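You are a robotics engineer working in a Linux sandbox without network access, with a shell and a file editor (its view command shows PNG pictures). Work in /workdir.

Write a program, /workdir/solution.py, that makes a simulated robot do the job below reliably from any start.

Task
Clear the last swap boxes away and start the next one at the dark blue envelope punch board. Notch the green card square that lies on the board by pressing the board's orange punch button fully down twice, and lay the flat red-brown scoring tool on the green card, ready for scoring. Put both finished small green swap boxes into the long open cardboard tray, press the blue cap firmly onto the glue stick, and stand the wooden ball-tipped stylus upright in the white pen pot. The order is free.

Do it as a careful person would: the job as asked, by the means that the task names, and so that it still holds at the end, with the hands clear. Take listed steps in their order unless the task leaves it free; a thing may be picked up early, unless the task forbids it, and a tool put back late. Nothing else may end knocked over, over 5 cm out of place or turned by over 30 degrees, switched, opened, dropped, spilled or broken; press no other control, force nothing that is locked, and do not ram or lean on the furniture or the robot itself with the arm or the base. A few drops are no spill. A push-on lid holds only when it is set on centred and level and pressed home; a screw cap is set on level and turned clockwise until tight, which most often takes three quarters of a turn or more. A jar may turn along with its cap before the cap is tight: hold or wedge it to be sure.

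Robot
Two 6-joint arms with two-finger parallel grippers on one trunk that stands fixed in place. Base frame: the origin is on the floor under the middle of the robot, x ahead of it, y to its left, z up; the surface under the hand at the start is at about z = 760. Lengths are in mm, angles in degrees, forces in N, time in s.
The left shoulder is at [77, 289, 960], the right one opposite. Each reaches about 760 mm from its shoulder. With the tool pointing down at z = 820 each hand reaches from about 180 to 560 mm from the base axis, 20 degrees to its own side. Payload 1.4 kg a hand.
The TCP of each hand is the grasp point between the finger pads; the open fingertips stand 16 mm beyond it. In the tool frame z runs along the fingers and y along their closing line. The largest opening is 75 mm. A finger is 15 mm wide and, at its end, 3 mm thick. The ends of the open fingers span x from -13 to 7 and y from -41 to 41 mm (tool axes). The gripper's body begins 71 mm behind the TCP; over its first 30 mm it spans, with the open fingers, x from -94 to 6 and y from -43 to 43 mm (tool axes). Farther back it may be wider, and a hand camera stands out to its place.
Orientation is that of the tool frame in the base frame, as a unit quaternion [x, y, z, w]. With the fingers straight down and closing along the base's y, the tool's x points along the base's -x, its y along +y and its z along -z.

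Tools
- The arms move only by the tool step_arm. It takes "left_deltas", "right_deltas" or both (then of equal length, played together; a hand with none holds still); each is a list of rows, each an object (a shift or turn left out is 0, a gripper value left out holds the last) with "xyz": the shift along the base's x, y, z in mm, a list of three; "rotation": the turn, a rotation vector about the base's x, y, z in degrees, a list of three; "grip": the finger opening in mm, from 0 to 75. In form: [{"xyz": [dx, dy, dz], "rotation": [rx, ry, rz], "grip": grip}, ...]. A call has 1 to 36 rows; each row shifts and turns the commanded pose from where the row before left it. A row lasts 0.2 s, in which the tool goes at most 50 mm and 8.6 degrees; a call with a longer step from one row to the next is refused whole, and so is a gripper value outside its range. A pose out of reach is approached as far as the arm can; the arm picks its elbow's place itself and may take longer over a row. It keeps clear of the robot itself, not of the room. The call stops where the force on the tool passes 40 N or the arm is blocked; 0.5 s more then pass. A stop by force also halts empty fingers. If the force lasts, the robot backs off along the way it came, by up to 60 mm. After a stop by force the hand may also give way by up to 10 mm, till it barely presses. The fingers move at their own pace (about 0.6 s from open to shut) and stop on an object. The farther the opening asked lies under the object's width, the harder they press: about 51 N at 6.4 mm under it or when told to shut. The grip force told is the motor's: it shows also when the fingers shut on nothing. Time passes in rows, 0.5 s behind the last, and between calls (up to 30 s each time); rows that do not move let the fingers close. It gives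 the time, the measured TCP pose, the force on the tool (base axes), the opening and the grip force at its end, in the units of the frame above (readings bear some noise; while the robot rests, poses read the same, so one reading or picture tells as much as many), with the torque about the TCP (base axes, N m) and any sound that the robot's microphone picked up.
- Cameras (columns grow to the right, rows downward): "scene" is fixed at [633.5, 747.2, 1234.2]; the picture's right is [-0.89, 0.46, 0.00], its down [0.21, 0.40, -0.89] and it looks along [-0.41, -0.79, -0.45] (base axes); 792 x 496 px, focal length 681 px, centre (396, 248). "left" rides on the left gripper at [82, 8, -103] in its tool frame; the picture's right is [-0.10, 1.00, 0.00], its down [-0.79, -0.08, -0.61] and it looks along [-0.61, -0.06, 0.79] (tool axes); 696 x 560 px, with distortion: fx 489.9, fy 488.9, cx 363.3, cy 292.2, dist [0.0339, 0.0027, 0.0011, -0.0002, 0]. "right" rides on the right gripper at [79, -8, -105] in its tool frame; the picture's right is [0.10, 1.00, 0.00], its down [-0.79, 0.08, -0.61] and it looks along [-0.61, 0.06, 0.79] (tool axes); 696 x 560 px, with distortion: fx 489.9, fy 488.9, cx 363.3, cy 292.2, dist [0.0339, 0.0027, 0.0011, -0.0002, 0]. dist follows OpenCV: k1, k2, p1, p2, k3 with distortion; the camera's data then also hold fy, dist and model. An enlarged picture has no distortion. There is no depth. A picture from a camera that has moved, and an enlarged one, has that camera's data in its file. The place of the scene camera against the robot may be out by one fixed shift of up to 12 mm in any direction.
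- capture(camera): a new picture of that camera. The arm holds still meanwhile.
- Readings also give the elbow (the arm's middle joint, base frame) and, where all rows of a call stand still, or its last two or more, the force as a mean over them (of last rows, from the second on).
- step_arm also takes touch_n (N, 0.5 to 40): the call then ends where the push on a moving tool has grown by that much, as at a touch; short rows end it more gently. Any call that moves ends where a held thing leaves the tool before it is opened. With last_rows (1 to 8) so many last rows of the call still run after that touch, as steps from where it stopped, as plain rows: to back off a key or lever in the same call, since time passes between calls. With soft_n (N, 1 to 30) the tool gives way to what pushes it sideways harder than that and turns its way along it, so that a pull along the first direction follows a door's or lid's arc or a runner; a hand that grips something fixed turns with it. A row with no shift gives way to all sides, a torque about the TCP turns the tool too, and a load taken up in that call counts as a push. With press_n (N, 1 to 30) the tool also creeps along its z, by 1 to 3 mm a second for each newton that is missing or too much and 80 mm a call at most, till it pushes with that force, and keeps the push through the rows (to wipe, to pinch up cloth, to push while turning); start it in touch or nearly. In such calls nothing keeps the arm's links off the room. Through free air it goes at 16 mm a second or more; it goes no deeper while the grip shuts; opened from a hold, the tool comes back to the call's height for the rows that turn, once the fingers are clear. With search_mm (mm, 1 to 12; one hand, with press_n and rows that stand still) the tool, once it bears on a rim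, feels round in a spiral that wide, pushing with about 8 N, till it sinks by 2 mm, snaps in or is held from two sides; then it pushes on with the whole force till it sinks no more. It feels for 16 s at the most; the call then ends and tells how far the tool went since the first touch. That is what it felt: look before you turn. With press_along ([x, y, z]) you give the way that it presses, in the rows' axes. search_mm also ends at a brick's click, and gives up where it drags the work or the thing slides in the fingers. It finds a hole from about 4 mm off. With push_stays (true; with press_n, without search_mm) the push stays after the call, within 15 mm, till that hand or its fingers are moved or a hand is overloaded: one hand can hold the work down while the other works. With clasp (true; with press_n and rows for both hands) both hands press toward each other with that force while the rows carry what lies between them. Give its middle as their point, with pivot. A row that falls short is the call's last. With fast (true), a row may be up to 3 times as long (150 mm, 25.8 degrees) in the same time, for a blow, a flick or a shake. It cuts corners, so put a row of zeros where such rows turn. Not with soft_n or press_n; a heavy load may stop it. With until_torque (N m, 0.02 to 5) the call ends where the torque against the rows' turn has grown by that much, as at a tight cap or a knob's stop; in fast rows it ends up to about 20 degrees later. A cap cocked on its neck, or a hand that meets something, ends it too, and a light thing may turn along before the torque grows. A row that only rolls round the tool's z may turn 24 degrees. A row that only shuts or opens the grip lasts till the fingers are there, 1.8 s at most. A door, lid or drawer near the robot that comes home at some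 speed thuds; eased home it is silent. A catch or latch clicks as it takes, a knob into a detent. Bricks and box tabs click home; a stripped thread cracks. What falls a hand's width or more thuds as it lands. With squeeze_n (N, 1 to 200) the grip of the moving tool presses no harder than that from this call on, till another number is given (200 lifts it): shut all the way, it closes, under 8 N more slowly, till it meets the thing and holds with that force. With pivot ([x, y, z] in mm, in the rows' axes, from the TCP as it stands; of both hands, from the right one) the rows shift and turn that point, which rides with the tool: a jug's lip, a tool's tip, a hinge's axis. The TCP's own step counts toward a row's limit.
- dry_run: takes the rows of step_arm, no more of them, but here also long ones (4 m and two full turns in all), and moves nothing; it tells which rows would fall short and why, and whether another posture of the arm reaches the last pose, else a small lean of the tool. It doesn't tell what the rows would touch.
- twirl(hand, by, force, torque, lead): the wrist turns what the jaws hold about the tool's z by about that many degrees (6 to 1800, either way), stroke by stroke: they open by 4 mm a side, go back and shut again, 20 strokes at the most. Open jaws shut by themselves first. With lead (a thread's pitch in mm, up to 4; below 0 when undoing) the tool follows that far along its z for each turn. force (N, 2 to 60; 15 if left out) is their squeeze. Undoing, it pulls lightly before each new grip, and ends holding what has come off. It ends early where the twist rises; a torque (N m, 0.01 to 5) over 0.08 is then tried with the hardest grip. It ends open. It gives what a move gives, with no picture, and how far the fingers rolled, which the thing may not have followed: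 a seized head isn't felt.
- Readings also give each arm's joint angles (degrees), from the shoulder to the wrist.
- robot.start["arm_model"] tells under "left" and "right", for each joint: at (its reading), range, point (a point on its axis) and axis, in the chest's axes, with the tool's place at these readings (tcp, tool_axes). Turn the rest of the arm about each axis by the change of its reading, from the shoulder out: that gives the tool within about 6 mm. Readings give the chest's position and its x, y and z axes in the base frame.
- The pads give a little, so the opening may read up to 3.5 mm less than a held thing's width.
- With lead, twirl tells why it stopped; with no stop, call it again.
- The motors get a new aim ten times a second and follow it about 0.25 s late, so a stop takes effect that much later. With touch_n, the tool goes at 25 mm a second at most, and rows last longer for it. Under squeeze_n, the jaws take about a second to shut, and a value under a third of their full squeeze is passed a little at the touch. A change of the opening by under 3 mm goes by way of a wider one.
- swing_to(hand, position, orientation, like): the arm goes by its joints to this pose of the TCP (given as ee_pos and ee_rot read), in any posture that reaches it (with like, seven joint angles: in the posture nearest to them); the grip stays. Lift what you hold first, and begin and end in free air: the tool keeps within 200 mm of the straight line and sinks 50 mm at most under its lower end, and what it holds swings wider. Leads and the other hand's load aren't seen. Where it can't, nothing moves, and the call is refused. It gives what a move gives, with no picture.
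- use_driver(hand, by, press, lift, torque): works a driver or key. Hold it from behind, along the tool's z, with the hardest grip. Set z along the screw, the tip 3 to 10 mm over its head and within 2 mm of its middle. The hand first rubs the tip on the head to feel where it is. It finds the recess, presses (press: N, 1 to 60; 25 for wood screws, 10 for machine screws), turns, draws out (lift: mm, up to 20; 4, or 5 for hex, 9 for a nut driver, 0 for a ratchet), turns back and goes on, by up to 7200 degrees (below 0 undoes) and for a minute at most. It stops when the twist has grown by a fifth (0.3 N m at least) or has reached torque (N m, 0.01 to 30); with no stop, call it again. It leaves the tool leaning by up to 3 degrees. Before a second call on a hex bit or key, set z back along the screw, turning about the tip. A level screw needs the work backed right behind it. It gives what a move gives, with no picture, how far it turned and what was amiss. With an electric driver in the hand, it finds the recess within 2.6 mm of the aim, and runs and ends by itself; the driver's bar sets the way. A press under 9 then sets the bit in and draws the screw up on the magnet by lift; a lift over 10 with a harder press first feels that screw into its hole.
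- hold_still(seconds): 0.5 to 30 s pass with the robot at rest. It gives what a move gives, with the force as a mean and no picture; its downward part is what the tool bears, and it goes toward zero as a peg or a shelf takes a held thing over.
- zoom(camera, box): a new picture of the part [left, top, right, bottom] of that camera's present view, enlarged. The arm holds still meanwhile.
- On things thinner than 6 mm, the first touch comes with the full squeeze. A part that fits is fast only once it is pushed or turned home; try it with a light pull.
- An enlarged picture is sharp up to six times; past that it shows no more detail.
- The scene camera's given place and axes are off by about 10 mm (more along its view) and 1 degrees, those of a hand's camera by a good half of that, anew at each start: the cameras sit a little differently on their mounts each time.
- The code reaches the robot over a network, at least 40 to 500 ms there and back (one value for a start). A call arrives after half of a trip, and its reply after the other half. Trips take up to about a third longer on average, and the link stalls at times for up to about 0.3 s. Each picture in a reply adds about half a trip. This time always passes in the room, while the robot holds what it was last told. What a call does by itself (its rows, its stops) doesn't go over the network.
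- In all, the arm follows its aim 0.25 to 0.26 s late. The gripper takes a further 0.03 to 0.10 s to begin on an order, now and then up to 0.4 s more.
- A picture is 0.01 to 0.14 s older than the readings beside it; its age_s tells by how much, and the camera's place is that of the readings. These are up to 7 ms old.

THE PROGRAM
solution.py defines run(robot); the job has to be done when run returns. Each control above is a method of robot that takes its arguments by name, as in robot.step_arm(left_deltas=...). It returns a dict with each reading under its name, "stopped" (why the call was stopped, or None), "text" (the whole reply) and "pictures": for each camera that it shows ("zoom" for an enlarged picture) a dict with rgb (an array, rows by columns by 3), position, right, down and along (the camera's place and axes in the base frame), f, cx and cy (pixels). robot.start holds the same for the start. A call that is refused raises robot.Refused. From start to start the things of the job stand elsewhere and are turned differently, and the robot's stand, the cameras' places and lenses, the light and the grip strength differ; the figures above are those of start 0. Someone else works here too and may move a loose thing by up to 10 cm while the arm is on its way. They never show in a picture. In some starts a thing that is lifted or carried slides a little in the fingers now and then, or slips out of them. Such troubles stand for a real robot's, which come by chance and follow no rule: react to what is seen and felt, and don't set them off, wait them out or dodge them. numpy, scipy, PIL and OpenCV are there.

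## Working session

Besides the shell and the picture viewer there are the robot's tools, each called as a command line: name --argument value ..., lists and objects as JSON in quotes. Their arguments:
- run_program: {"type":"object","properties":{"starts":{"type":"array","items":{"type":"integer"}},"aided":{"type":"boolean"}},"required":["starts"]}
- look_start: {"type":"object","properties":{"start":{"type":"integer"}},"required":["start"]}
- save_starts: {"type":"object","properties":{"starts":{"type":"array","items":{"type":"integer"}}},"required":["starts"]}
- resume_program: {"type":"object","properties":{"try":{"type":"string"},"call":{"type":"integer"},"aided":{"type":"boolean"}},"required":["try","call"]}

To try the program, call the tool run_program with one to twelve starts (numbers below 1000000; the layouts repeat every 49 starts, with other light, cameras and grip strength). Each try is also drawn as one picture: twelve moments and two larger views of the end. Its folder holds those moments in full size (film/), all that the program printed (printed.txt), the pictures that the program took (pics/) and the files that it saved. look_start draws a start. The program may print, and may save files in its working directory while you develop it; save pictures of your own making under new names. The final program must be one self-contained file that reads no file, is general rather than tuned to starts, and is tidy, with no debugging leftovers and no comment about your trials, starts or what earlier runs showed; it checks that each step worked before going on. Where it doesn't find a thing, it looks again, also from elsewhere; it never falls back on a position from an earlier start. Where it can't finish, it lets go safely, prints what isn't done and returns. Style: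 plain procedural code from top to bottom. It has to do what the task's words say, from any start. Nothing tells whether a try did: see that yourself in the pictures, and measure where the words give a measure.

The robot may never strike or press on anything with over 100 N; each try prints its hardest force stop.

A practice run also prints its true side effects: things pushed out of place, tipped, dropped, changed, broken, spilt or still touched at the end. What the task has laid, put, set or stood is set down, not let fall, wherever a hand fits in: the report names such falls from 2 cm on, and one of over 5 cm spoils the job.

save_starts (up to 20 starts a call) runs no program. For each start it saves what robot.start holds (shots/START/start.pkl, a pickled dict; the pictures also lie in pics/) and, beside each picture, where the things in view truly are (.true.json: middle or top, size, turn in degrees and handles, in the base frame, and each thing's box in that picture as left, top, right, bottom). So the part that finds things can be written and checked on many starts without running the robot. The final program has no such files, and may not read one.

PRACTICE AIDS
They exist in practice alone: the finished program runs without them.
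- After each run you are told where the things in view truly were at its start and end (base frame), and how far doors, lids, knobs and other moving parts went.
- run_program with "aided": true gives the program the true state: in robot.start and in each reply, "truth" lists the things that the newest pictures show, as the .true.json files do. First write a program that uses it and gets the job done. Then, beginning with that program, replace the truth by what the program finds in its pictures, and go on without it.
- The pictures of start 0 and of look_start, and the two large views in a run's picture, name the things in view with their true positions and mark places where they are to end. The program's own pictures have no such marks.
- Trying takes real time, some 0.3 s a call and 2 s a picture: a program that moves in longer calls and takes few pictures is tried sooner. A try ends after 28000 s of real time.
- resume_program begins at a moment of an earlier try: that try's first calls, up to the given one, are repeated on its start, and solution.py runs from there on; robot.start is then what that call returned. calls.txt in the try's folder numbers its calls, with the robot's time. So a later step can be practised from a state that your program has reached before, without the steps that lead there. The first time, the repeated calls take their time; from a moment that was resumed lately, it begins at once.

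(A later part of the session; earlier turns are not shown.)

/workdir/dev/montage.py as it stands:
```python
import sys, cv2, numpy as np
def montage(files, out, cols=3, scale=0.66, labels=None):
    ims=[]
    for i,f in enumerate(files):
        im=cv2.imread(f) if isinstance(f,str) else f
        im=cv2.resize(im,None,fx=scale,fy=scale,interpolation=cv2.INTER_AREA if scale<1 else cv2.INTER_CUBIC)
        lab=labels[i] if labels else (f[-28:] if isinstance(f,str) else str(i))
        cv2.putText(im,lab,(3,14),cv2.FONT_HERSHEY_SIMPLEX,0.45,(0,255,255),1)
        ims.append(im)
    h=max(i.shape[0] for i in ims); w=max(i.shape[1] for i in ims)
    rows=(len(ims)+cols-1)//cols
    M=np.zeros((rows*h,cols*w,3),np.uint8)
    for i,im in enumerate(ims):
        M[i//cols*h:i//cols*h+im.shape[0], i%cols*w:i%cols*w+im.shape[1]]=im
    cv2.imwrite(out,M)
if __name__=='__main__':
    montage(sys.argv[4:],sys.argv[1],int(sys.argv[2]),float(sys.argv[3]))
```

View /workdir/view/m1.png

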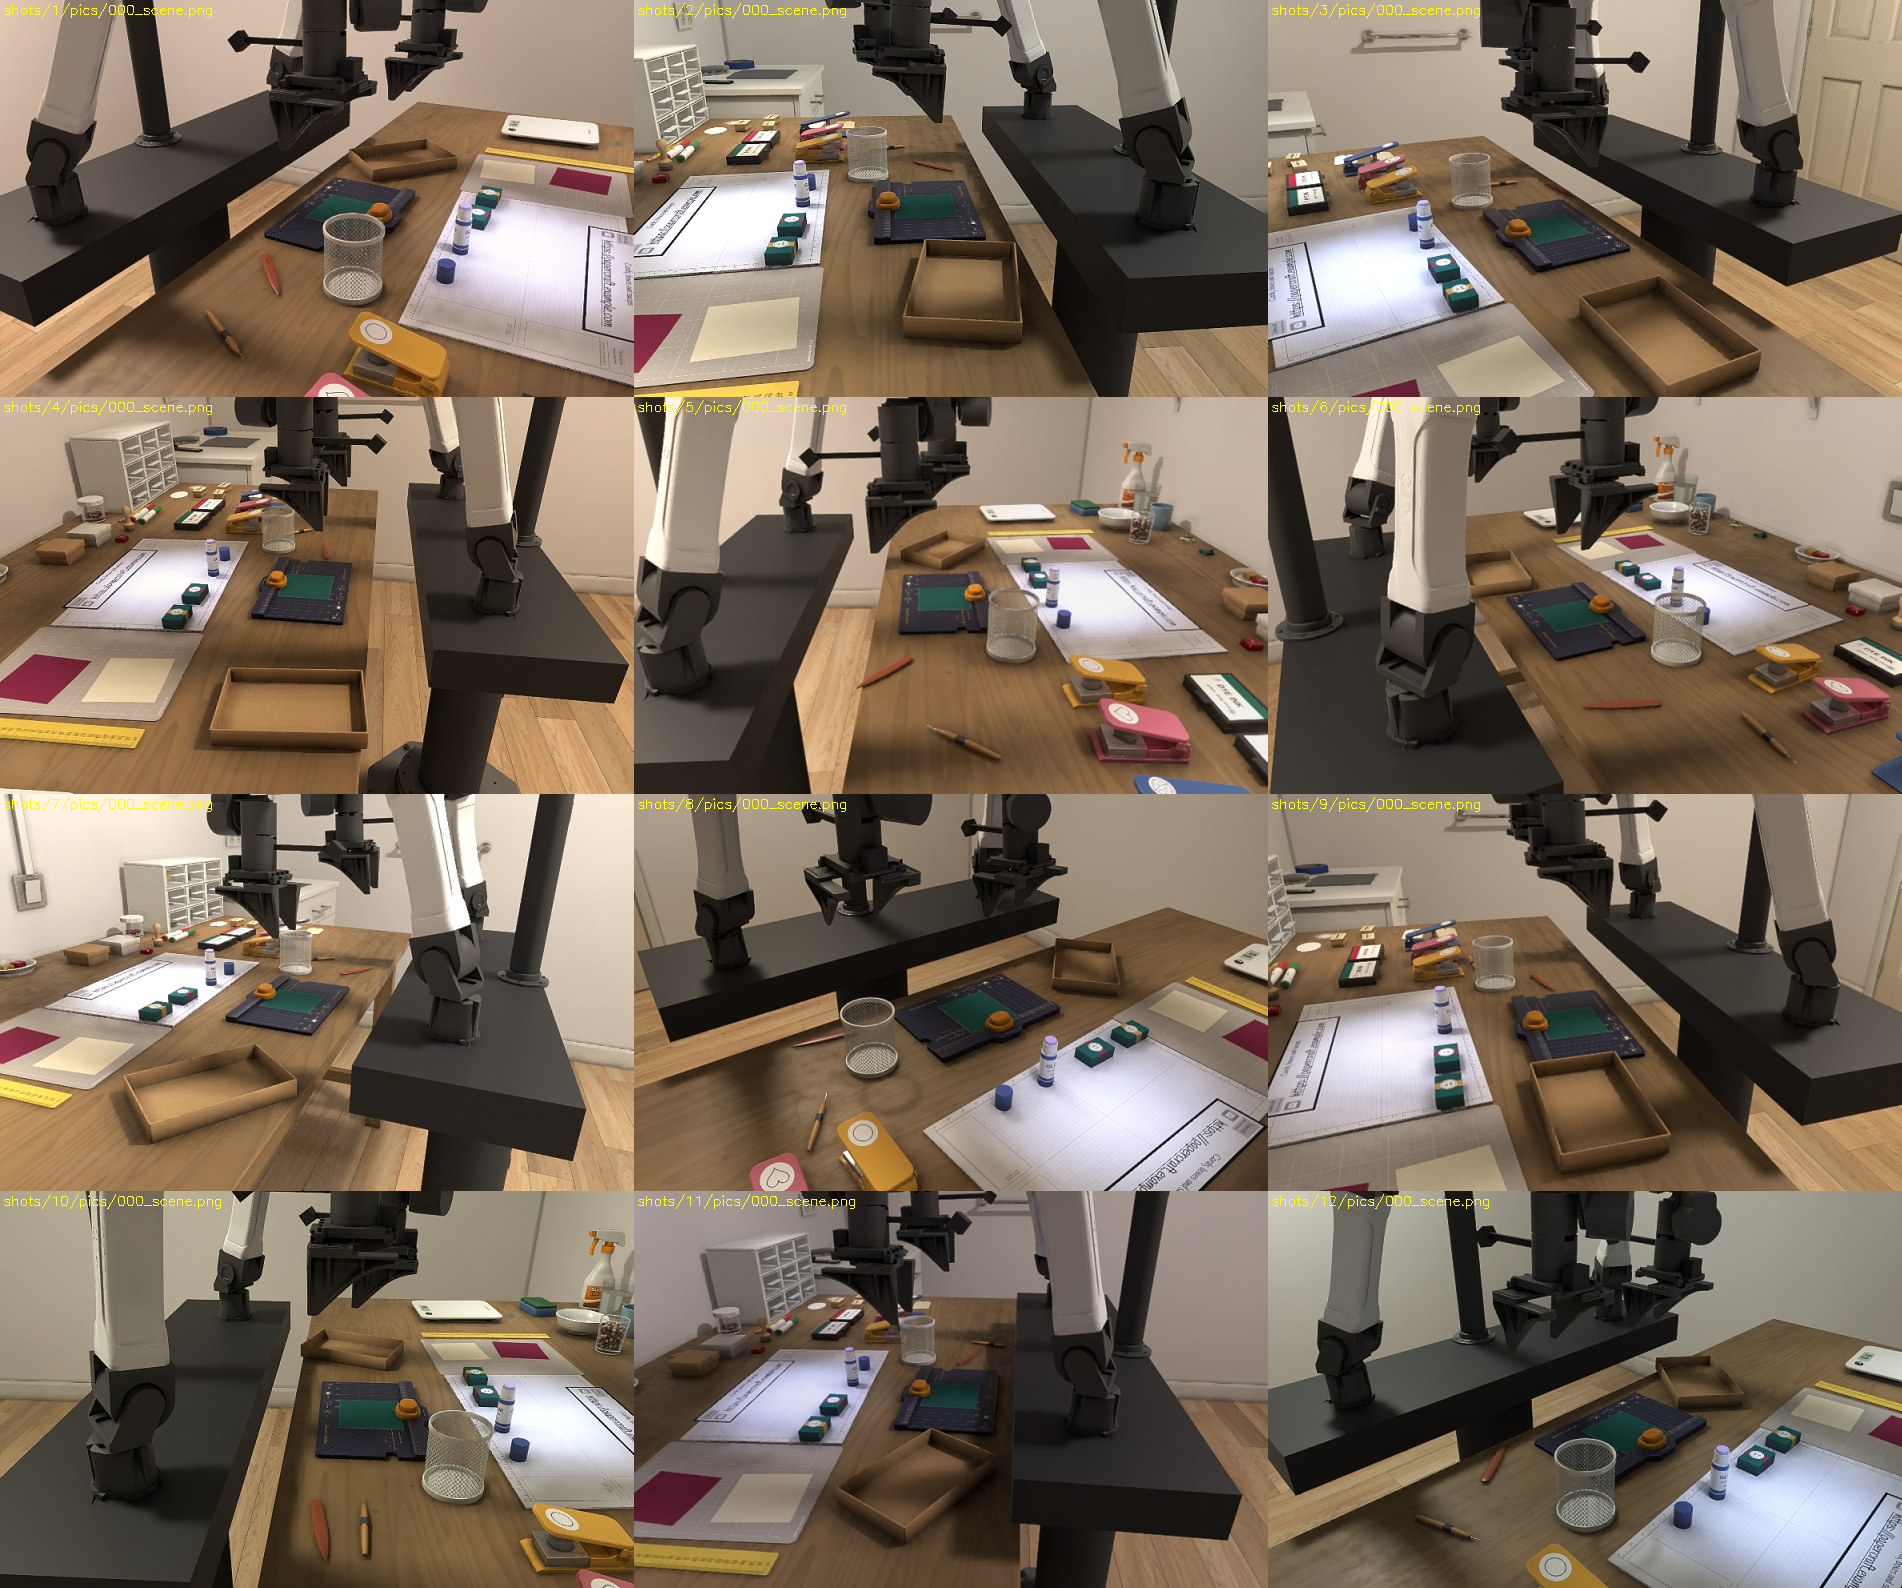

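```bash
cd /workdir; python3 dev/montage.py view/m1.png 4 0.7 $(for i in 1 2 3 4 5 6 7 8; do echo shots/$i/pics/000_right.png shots/$i/pics/000_left.png; done); python3 - <<'E'
import pickle,numpy as np
from scipy.spatial.transform import Rotation as R
np.set_printoptions(precision=3,suppress=True,linewidth=200)
for s in range(0,12):
    st=pickle.load(open(f'shots/{s}/start.pkl','rb'))
    for h in ['left','right']:
        p=st['pictures'][h]; Rt=R.from_quat(st[h+'_ee_rot']).as_matrix()
        print(s,h,st[h+'_ee_pos'],Rt.T@(p['position']-st[h+'_ee_pos']),Rt.T@p['along'],Rt.T@p['right'],p['f'],p['cx'],p['cy'],p['dist'],p['rgb'].shape)
    p=st['pictures']['scene']; print('   scene',p['position'],p['f'],p['rgb'].shape,p.get('dist'))
E
```

```text
0 left [317.0, 106.0, 956.8] [  82.91     7.173 -103.385] [-0.609 -0.058  0.791] [-0.095  0.995  0.   ] 489.9 363.3 292.2 [ 0.034  0.003  0.001 -0.     0.   ] (560, 696, 3)
0 right [345.0, -193.7, 956.5] [  79.691   -7.857 -104.349] [-0.609  0.061  0.791] [ 0.099  0.995 -0.001] 489.9 363.3 292.2 [ 0.034  0.003  0.001 -0.     0.   ] (560, 696, 3)
   scene [ 633.5  747.2 1234.2] 681.4 (496, 792, 3) None
1 left [364.7, 220.4, 956.5] [  79.292    6.772 -105.379] [-0.608 -0.058  0.792] [-0.096  0.995 -0.   ] 489.9 363.3 292.2 [ 0.034  0.003  0.001 -0.     0.   ] (560, 696, 3)
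1 right [322.9, -86.5, 956.9] [  79.396   -7.981 -104.838] [-0.609  0.059  0.791] [0.097 0.995 0.001] 489.9 363.3 292.2 [ 0.034  0.003  0.001 -0.     0.   ] (560, 696, 3)
   scene [ 687.8 -694.6 1197.3] 653.3 (496, 792, 3) None
2 left [323.2, 79.2, 958.7] [  79.724    8.62  -104.993] [-0.608 -0.059  0.792] [-0.099  0.995 -0.001] 489.9 363.3 292.2 [ 0.034  0.003  0.001 -0.     0.   ] (560, 696, 3)
2 right [358.3, -166.9, 956.7] [  78.985   -7.569 -104.308] [-0.609  0.06   0.791] [ 0.097  0.995 -0.001] 489.9 363.3 292.2 [ 0.034  0.003  0.001 -0.     0.   ] (560, 696, 3)
   scene [ 371.3  839.5 1117.4] 662.4 (496, 792, 3) None
3 left [362.5, 212.1, 956.6] [  79.709    8.772 -104.595] [-0.61  -0.062  0.79 ] [-0.098  0.995  0.002] 489.9 363.3 292.2 [ 0.034  0.003  0.001 -0.     0.   ] (560, 696, 3)
3 right [258.9, -83.4, 989.2] [  79.216   -7.615 -104.448] [-0.61   0.059  0.79 ] [0.098 0.995 0.001] 489.9 363.3 292.2 [ 0.034  0.003  0.001 -0.     0.   ] (560, 696, 3)
   scene [ 704.6  866.4 1153.2] 667.1 (496, 792, 3) None
4 left [344.9, 194.3, 956.5] [  79.397    9.262 -105.482] [-0.61  -0.058  0.791] [-0.096  0.995 -0.001] 489.9 363.3 292.2 [ 0.034  0.003  0.001 -0.     0.   ] (560, 696, 3)
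4 right [323.0, -88.3, 957.1] [  78.998   -7.482 -104.435] [-0.611  0.06   0.79 ] [0.097 0.995 0.   ] 489.9 363.3 292.2 [ 0.034  0.003  0.001 -0.     0.   ] (560, 696, 3)
   scene [ 238.7  961.3 1219. ] 584.1 (496, 792, 3) None
5 left [342.1, 194.5, 956.2] [  78.825    6.701 -105.1  ] [-0.609 -0.061  0.791] [-0.098  0.995  0.002] 489.9 363.3 292.2 [ 0.034  0.003  0.001 -0.     0.   ] (560, 696, 3)
5 right [267.5, -55.2, 956.8] [  79.283   -7.992 -104.334] [-0.609  0.059  0.791] [0.097 0.995 0.001] 489.9 363.3 292.2 [ 0.034  0.003  0.001 -0.     0.   ] (560, 696, 3)
   scene [ 354.7 -774.4 1182.4] 595.2 (496, 792, 3) None
6 left [329.9, 518.2, 957.8] [  77.865    7.432 -105.52 ] [-0.608 -0.06   0.792] [-0.097  0.995  0.001] 489.9 363.3 292.2 [ 0.034  0.003  0.001 -0.     0.   ] (560, 696, 3)
6 right [296.4, -154.1, 1003.5] [  79.183   -8.032 -104.35 ] [-0.609  0.06   0.791] [0.098 0.995 0.   ] 489.9 363.3 292.2 [ 0.034  0.003  0.001 -0.     0.   ] (560, 696, 3)
   scene [  20.  -781.9 1214.2] 666.0 (496, 792, 3) None
7 left [350.3, 181.0, 957.1] [  77.806    7.505 -105.02 ] [-0.608 -0.06   0.792] [-0.098  0.995  0.   ] 489.9 363.3 292.2 [ 0.034  0.003  0.001 -0.     0.   ] (560, 696, 3)
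7 right [263.0, -71.6, 1002.6] [  78.305   -8.09  -103.558] [-0.608  0.058  0.792] [0.096 0.995 0.001] 489.9 363.3 292.2 [ 0.034  0.003  0.001 -0.     0.   ] (560, 696, 3)
   scene [  48.8  912.7 1126.8] 590.5 (496, 792, 3) None
8 left [308.9, 128.4, 956.8] [  77.988    6.887 -105.209] [-0.611 -0.059  0.79 ] [-0.097  0.995 -0.001] 489.9 363.3 292.2 [ 0.034  0.003  0.001 -0.     0.   ] (560, 696, 3)
8 right [293.3, -157.4, 1000.0] [  79.417   -8.216 -104.152] [-0.609  0.06   0.791] [ 0.096  0.995 -0.001] 489.9 363.3 292.2 [ 0.034  0.003  0.001 -0.     0.   ] (560, 696, 3)
   scene [ 944.5 -439.4 1278.7] 618.6 (496, 792, 3) None
9 left [312.6, 114.0, 996.7] [  80.239    9.128 -105.198] [-0.609 -0.061  0.791] [-0.098  0.995  0.001] 489.9 363.3 292.2 [ 0.034  0.003  0.001 -0.     0.   ] (560, 696, 3)
9 right [305.3, -135.6, 1013.3] [  79.325   -7.132 -104.904] [-0.609  0.058  0.791] [0.096 0.995 0.001] 489.9 363.3 292.2 [ 0.034  0.003  0.001 -0.     0.   ] (560, 696, 3)
   scene [ 529.5  816.6 1167.2] 619.5 (496, 792, 3) None
10 left [305.5, 137.1, 956.9] [  80.075    6.739 -105.144] [-0.608 -0.06   0.792] [-0.1    0.995 -0.001] 489.9 363.3 292.2 [ 0.034  0.003  0.001 -0.     0.   ] (560, 696, 3)
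10 right [250.0, -108.6, 1016.6] [  79.609   -7.663 -104.606] [-0.609  0.058  0.791] [0.096 0.995 0.001] 489.9 363.3 292.2 [ 0.034  0.003  0.001 -0.     0.   ] (560, 696, 3)
   scene [ 280.3 -758.5 1183.7] 654.4 (496, 792, 3) None
11 left [335.9, 209.1, 988.4] [  78.28     8.23  -105.166] [-0.61 -0.06  0.79] [-0.098  0.995  0.   ] 489.9 363.3 292.2 [ 0.034  0.003  0.001 -0.     0.   ] (560, 696, 3)
11 right [309.6, -123.7, 1000.2] [  78.799   -7.789 -104.618] [-0.61   0.059  0.79 ] [0.097 0.995 0.   ] 489.9 363.3 292.2 [ 0.034  0.003  0.001 -0.     0.   ] (560, 696, 3)
   scene [ 160.   868.7 1183.3] 578.9 (496, 792, 3) None
```

View /workdir/view/m1.png

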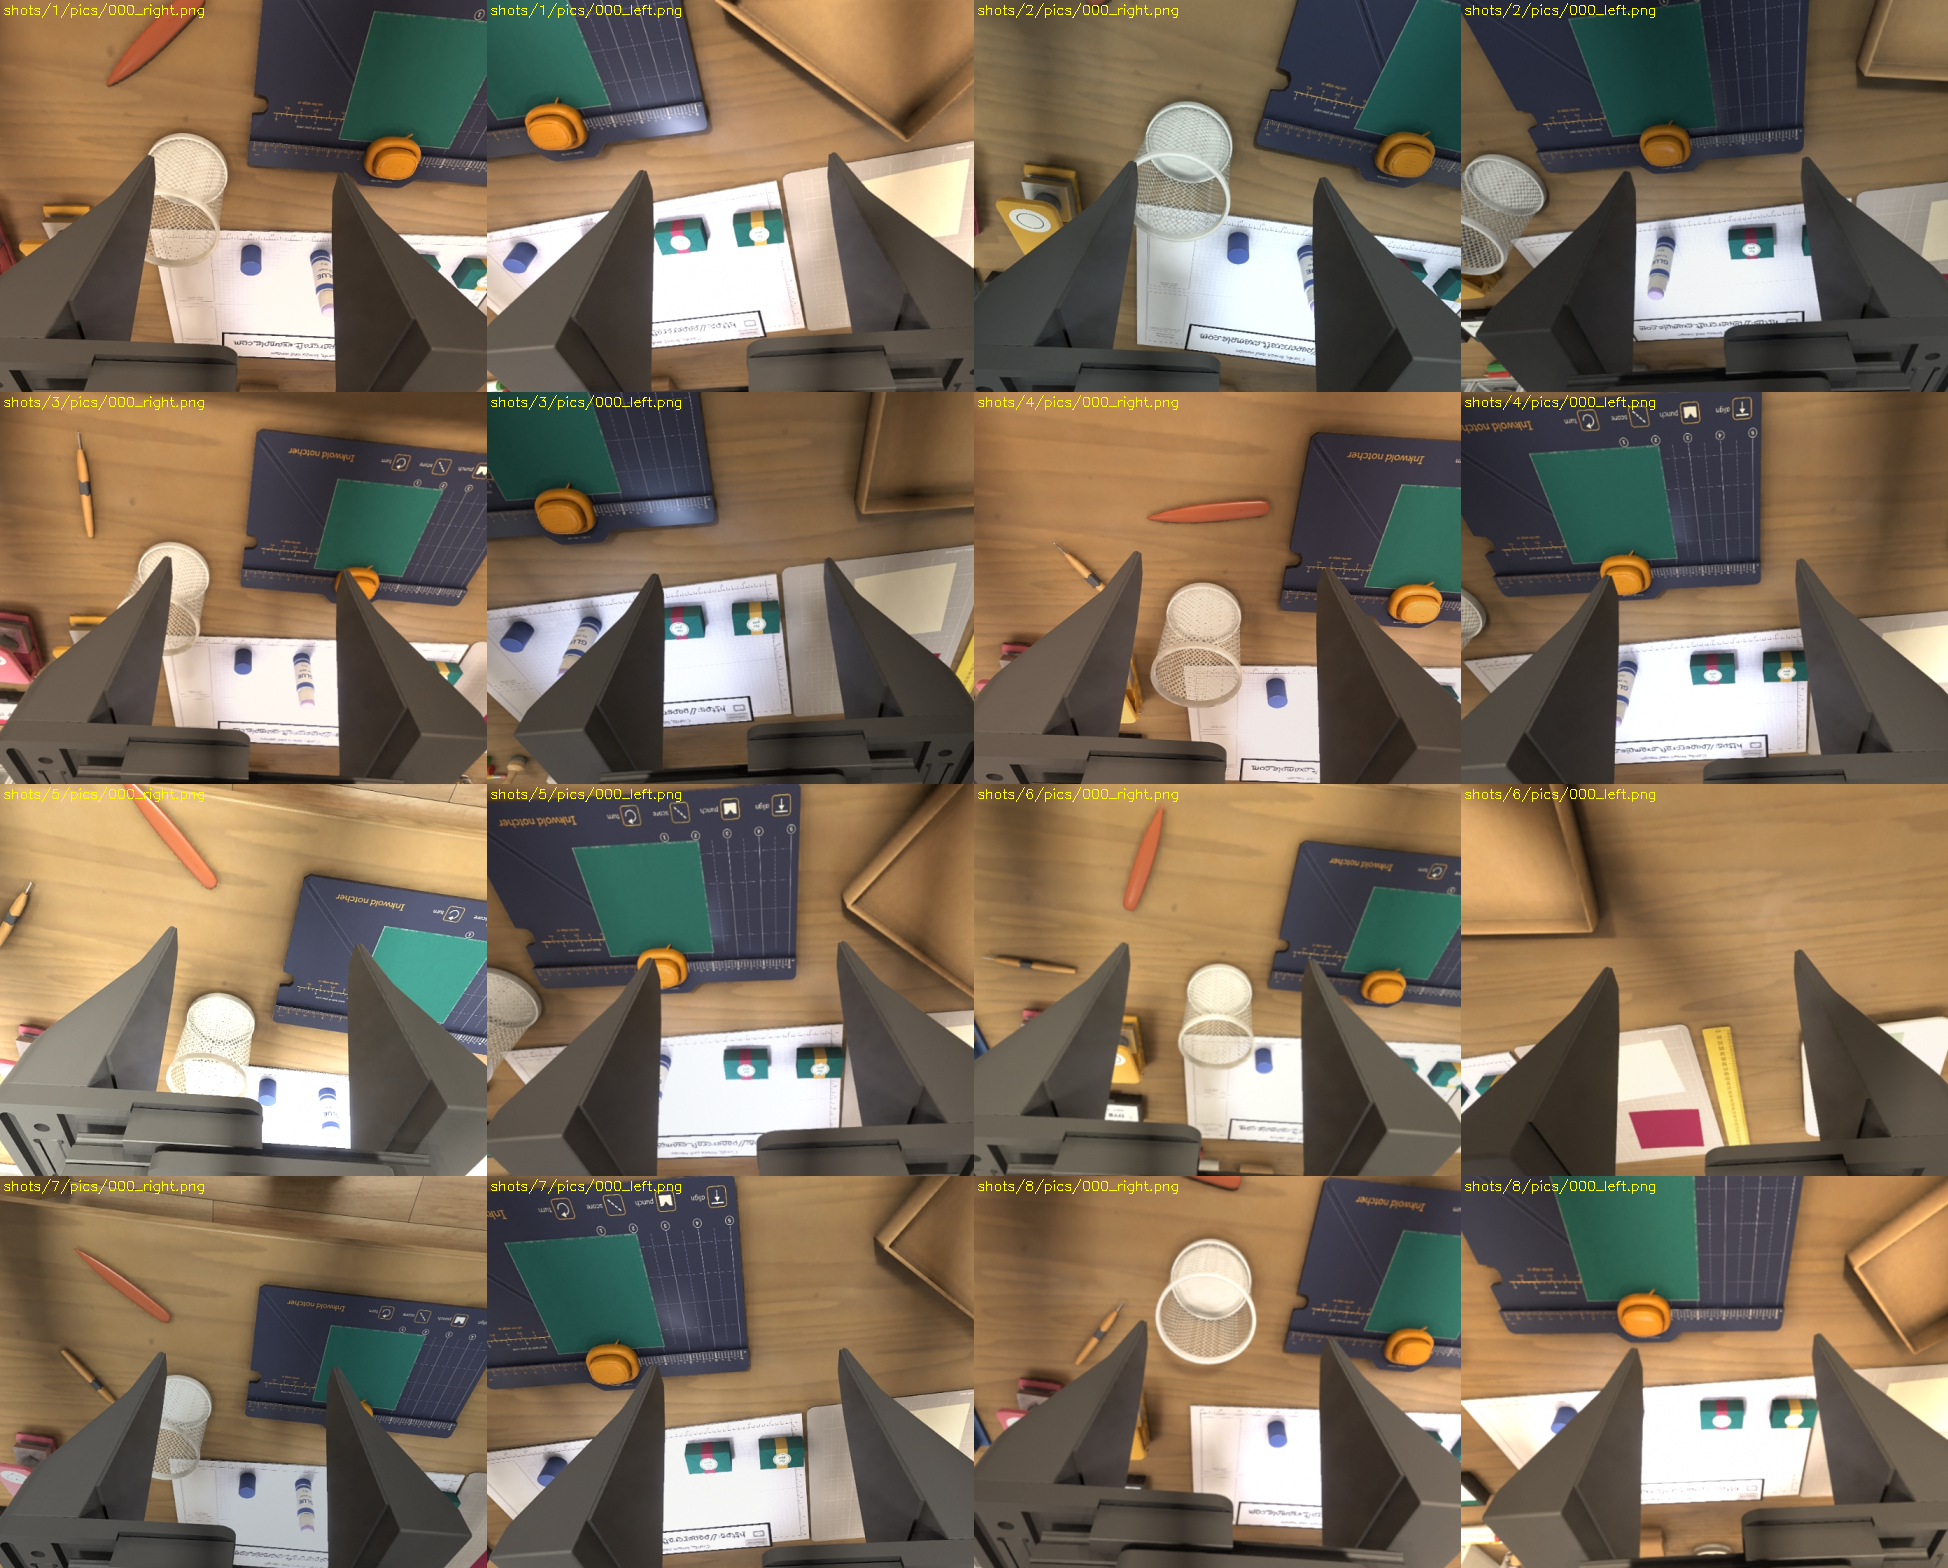

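```bash
cd /workdir; cat > solution.py <<'E'
import numpy as np, os, time, pickle
from scipy.spatial.transform import Rotation as R
def run(robot):
    print(os.getcwd(), os.path.exists('/workdir/dev'), [a for a in dir(robot) if not a.startswith('_')])
    s=robot.start
    t=time.time()
    r=robot.step_arm(right_deltas=[{"xyz":[20,10,0]}]*4)
    print(time.time()-t, r.keys(), r['pictures'].keys()); print(r['text'])
    t=time.time()
    r=robot.step_arm(right_deltas=[{"xyz":[0,0,0]}]*3)
    print(time.time()-t, r.keys(), r['pictures'].keys()); print(r['text'])
    t=time.time()
    r=robot.capture(camera='right')
    print(time.time()-t, r.keys(), r['pictures'].keys()); print(r['text'])
    r=robot.zoom(camera='scene',box=[95,225,227,308])
    print(time.time()-t, r.keys(), r['pictures'].keys()); print(r['text'])
    print({k:(v if k!='rgb' else v.shape) for k,v in r['pictures']['zoom'].items()})
    r=robot.zoom(camera='scene',box=[220,225,352,308])
    r=robot.zoom(camera='scene',box=[170,160,302,250])
    r=robot.dry_run(right_deltas=[{"xyz":[170,100,-170]}])
    print(r.keys(), r['text'])
    r=robot.hold_still(seconds=1)
    print(r.keys(), r['text'])
    print(r.get('truth'))
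E
```

```text
(no output)
```

run_program --starts '[0]' --aided true

```text
start 0: the program ran to its end; ended at 5 s after 8 calls; force stops 0; side effects: none; picture: runs/004_start0/film.png
truly, at the start (base frame, mm): orange punch button middle [399.0, 0.0, 787.0], slid to -0.0 (shut 0.0, open 8.0); swap box middle [549.0, 165.0, 773.0], turned -90.0 degrees; cardboard tray top [340.0, 325.0, 764.0], turned 2.0 degrees; swap box middle [549.0, 75.0, 773.0], turned -90.0 degrees; glue stick middle [549.0, -35.0, 804.0], turned -90.0 degrees; scoring tool middle [320.0, -229.0, 763.0], turned 64.0 degrees; card square middle [335.0, 0.0, 768.0]; ball stylus middle [353.0, -328.0, 764.0], turned 165.0 degrees; pen pot top [440.0, -195.0, 764.0], turned -90.0 degrees; pen pot middle [440.0, -195.0, 809.0], turned -90.0 degrees; envelope punch board middle [341.0, -1.0, 771.0], turned -90.0 degrees; glue stick cap middle [550.0, -120.0, 778.0], turned -90.0 degrees; circle punch lever middle [547.0, -326.0, 802.0], turned to -0.0 degrees (shut 0.0, open 7.0); cardboard tray middle [340.0, 325.0, 774.0], turned 2.0 degrees; circle punch middle [554.0, -325.0, 775.0], turned -86.0 degrees; heart punch lever middle [554.0, -434.0, 803.0], turned to -0.0 degrees (shut 0.0, open 7.0)
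truly, at the end (base frame, mm): orange punch button middle [399.0, 0.0, 787.0], slid to -0.0 (shut 0.0, open 8.0); swap box middle [549.0, 165.0, 773.0], turned -90.0 degrees; cardboard tray top [340.0, 325.0, 764.0], turned 2.0 degrees; swap box middle [549.0, 75.0, 773.0], turned -90.0 degrees; glue stick middle [549.0, -35.0, 804.0], turned -90.0 degrees; scoring tool middle [320.0, -229.0, 763.0], turned 64.0 degrees; card square middle [335.0, 0.0, 768.0]; ball stylus middle [353.0, -328.0, 764.0], turned 165.0 degrees; pen pot top [440.0, -195.0, 764.0], turned -90.0 degrees; pen pot middle [440.0, -195.0, 809.0], turned -90.0 degrees; envelope punch board middle [341.0, -1.0, 771.0], turned -90.0 degrees; glue stick cap middle [550.0, -120.0, 778.0], turned -90.0 degrees; circle punch lever middle [547.0, -326.0, 802.0], turned to -0.0 degrees (shut 0.0, open 7.0); circle punch middle [554.0, -325.0, 775.0], turned -86.0 degrees; cardboard tray middle [340.0, 325.0, 774.0], turned 2.0 degrees; grid paper pad middle [649.0, -15.0, 762.0], turned -86.0 degrees
truly, parts that move: orange punch button slides from 0 (shut) to 8 (open) mm: -0 at the start, -0 to -0 on the way, -0 at the end; circle punch lever turns from 0 (shut) to 7 (open) degrees: -0 at the start, -0 to -0 on the way, -0 at the end; heart punch lever turns from 0 (shut) to 7 (open) degrees: -0 at the start, -0 to -0 on the way, -0 at the end
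 0.04]
right_opening: 74.7
right_grasp_force: 0.0
right_joint angles: [19.6, 37.1, 0.0, 59.9, 82.1, 90.2, 19.4]
right_elbow: [229.8, -240.7, 1168.6]
chest position: [-0.0, 0.0, 960.2]
chest axes: [[1.0, 0.0, 0.0], [0.0, 1.0, 0.0], [0.0, 0.0, 1.0]]
[{'name': 'orange punch button', 'centre': [399.0, 0.0, 787.0], 'moves': 'slides', 'axis': [0.0, 0.0, -1.0], 'now': -0.0, 'shut_open': [0.0, 8.0]}, {'name': 'swap box', 'centre': [549.0, 165.0, 773.0], 'size': [54.0, 36.0, 19.0], 'yaw': -90.0, 'tilt': 0, 'foot_top_z': [764.0, 783.0]}, {'name': 'cardboard tray', 'top': [340.0, 325.0, 764.0], 'size': [194.0, 124.0], 'yaw': 2.0}, {'name': 'swap box', 'centre': [549.0, 75.0, 773.0], 'size': [54.0, 36.0, 19.0], 'yaw': -90.0, 'tilt': 0, 'foot_top_z': [764.0, 783.0]}, {'name': 'glue stick', 'centre': [549.0, -35.0, 804.0], 'size': [24.0, 24.0, 81.0], 'yaw': -90.0, 'tilt': 0, 'foot_top_z': [764.0, 845.0]}, {'name': 'scoring tool', 'centre': [320.0, -229.0, 763.0], 'size': [114.0, 18.0, 6.0], 'yaw': 64.0, 'tilt': 0, 'foot_top_z': [760.0, 766.0]}, {'name': 'card square', 'centre': [335.0, 0.0, 768.0], 'corners': [[388.0, -52.0, 769.0], [387.0, 52.0, 769.0], [282.0, 52.0, 769.0], [283.0, -52.0, 769.0]], 'top_z': 769.0}, {'name': 'ball stylus', 'centre': [353.0, -328.0, 764.0], 'size': [108.0, 9.0, 9.0], 'yaw': 165.0, 'tilt': 0, 'foot_top_z': [760.0, 769.0]}, {'name': 'pen pot', 'top': [440.0, -195.0, 764.0], 'size': [55.0, 55.0], 'yaw': -90.0}, {'name': 'pen pot', 'centre': [440.0, -195.0, 809.0], 'size': [80.0, 80.0, 98.0], 'yaw': -90.0, 'tilt': 0, 'foot_top_z': [760.0, 858.0]}, {'name': 'envelope punch board', 'centre': [341.0, -1.0, 771.0], 'size': [268.0, 186.0, 22.0], 'yaw': -90.0, 'tilt': 0, 'foot_top_z': [760.0, 782.0]}, {'name': 'glue stick cap', 'centre': [550.0, -120.0, 778.0],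 'size': [26.0, 25.0, 28.0], 'yaw': -90.0, 'tilt': 0, 'foot_top_z': [764.0, 792.0]}, {'name': 'circle punch lever', 'centre': [547.0, -326.0, 802.0], 'moves': 'turns', 'axis': [0.07, -1.0, 0.0], 'pivot': [596.0, -322.0, 786.0], 'now': -0.0, 'shut_open': [0.0, 7.0]}, {'name': 'circle punch', 'centre': [554.0, -325.0, 775.0], 'size': [50.0, 107.0, 31.0], 'yaw': -86.0, 'tilt': 0, 'foot_top_z': [760.0, 791.0]}, {'name': 'cardboard tray', 'centre': [340.0, 325.0, 774.0], 'size': [200.0, 130.0, 28.0], 'yaw': 2.0, 'tilt': 0, 'foot_top_z': [760.0, 788.0]}, {'name': 'grid paper pad', 'centre': [649.0, -15.0, 762.0], 'size': [432.0, 279.0, 4.0], 'yaw': -86.0, 'tilt': 0, 'foot_top_z': [760.0, 764.0]}]
```

```bash
cd /workdir; ls runs/004_start0 runs/004_start0/*/; cat runs/004_start0/calls.txt | cut -c1-200; grep -v '^left_\|^chest\|^\[{' runs/004_start0/printed.txt | cut -c1-420 | head -60
```

```text
runs/004_start0:
calls.txt
film
film.png
pics
printed.txt
solution.py

runs/004_start0/film/:
00_0s.png
01_0s.png
02_0s.png
03_0s.png
04_0s.png
05_0s.png
06_5s.png
07_5s.png
08_5s.png
09_5s.png
10_5s.png
11_5s.png

runs/004_start0/pics/:
000_left.json
000_left.png
000_right.json
000_right.png
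000_scene.json
000_scene.png
003_right.json
003_right.png
004_zoom.json
004_zoom.png
005_zoom.json
005_zoom.png
006_zoom.json
006_zoom.png
1 1.4 s step_arm
2 2.6 s step_arm
3 2.6 s capture
4 2.7 s zoom
5 2.8 s zoom
6 2.9 s zoom
7 3.0 s dry_run
8 4.5 s hold_still
/workdir/runs/004_start0 True ['Refused', 'start']
1.2611896991729736 dict_keys(['stopped', 'text', 'time', 'left_ee_pos', 'left_ee_rot', 'left_wrist_force', 'left_moment', 'left_opening', 'left_grasp_force', 'left_joint angles', 'left_elbow', 'right_ee_pos', 'right_ee_rot', 'right_wrist_force', 'right_moment', 'right_opening', 'right_grasp_force', 'right_joint angles', 'right_elbow', "right joints allow a turn about the tool's z of", 'chest position', 'chest axes', 
time: 1.4
right_ee_pos: [423.9, -155.5, 959.4]
right_ee_rot: [-0.002, 1.0, 0.0, 0.007]
right_wrist_force: [-10.4, -4.1, -4.0]
right_moment: [0.04, -0.04, 0.07]
right_opening: 74.7
right_grasp_force: 0.0
right_joint angles: [19.6, 37.1, 0.0, 60.0, 82.2, 90.2, 19.4]
right_elbow: [228.6, -241.0, 1171.0]
right joints allow a turn about the tool's z of: [100.0, -140.0]
0.8329088687896729 dict_keys(['stopped', 'text', 'time', 'left_ee_pos', 'left_ee_rot', 'left_wrist_force', 'left_mean force', 'left_moment', 'left_opening', 'left_grasp_force', 'left_joint angles', 'left_elbow', 'right_ee_pos', 'right_ee_rot', 'right_wrist_force', 'right_mean force', 'right_moment', 'right_opening', 'right_grasp_force', 'right_joint angles', 'right_elbow', "right joints allow a turn about the tool's 
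time: 2.6
right_ee_pos: [424.4, -155.3, 959.3]
right_ee_rot: [-0.002, 1.0, 0.001, 0.008]
right_wrist_force: [-4.8, -2.2, -2.0]
right_mean force: [-6.04, -2.71, -2.29]
right_moment: [0.0, -0.06, 0.05]
right_opening: 74.7
right_grasp_force: 0.1
right_joint angles: [19.6, 37.1, 0.0, 59.9, 82.1, 90.2, 19.4]
right_elbow: [228.6, -241.0, 1171.0]
right joints allow a turn about the tool's z of: [100.0, -140.0]
1.8714869022369385 dict_keys(['stopped', 'text', 'taken', 'truth', 'pictures']) dict_keys(['right'])
taken
3.3358631134033203 dict_keys(['stopped', 'text', '5.98 times; it has an f, cx and cy of its own', 'truth', 'pictures']) dict_keys(['zoom'])
5.98 times; it has an f, cx and cy of its own
{'position': array([ 633.5,  747.2, 1234.2]), 'right': array([-0.8903,  0.4554,  0.    ]), 'down': array([ 0.2057,  0.4022, -0.8921]), 'along': array([-0.4062, -0.7943, -0.4518]), 'f': 4071.8, 'cx': 1800.3, 'cy': 137.4, 'age_s': 0.051, 'rgb': (496, 792, 3)}
dict_keys(['stopped', 'text', 'right hand would fall short', 'truth', 'pictures']) right hand would fall short: row 1 (row 1: joint 4 at its end (1 is at the shoulder); short by 165.0 mm and 0.0 degrees; no clear posture reaches the last pose from here)
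dict_keys(['stopped', 'text', 'time', 'left_ee_pos', 'left_ee_rot', 'left_wrist_force', 'left_mean force', 'left_moment', 'left_opening', 'left_grasp_force', 'left_joint angles', 'left_elbow', 'right_ee_pos', 'right_ee_rot', 'right_wrist_force', 'right_mean force', 'right_moment', 'right_opening', 'right_grasp_force', 'right_joint angles', 'right_elbow', 'chest position', 'chest axes', 'truth', 'pictures']) time: 4.5
right_ee_pos: [424.4, -155.2, 959.3]
right_ee_rot: [-0.002, 1.0, 0.001, 0.008]
right_wrist_force: [-5.5, -3.1, -2.8]
right_mean force: [-5.68, -2.82, -2.14]
right_moment: [0.01, -0.09, 0.04]
right_opening: 74.7
right_grasp_force: 0.0
right_joint angles: [19.6, 37.1, 0.0, 59.9, 82.1, 90.2, 19.4]
right_elbow: [229.8, -240.7, 1168.6]
```

```bash
cd /workdir; python3 dev/montage.py view/m1.png 2 1.0 runs/004_start0/pics/00[456]_zoom.png runs/004_start0/pics/003_right.png; grep -n "dict_keys" runs/004_start0/printed.txt | cut -c400-700 | head -3
```

```text
sition', 'chest axes', 'truth', 'pictures']) dict_keys([])
a turn about the tool's z of", 'chest position', 'chest axes', 'truth', 'pictures']) dict_keys([])
```

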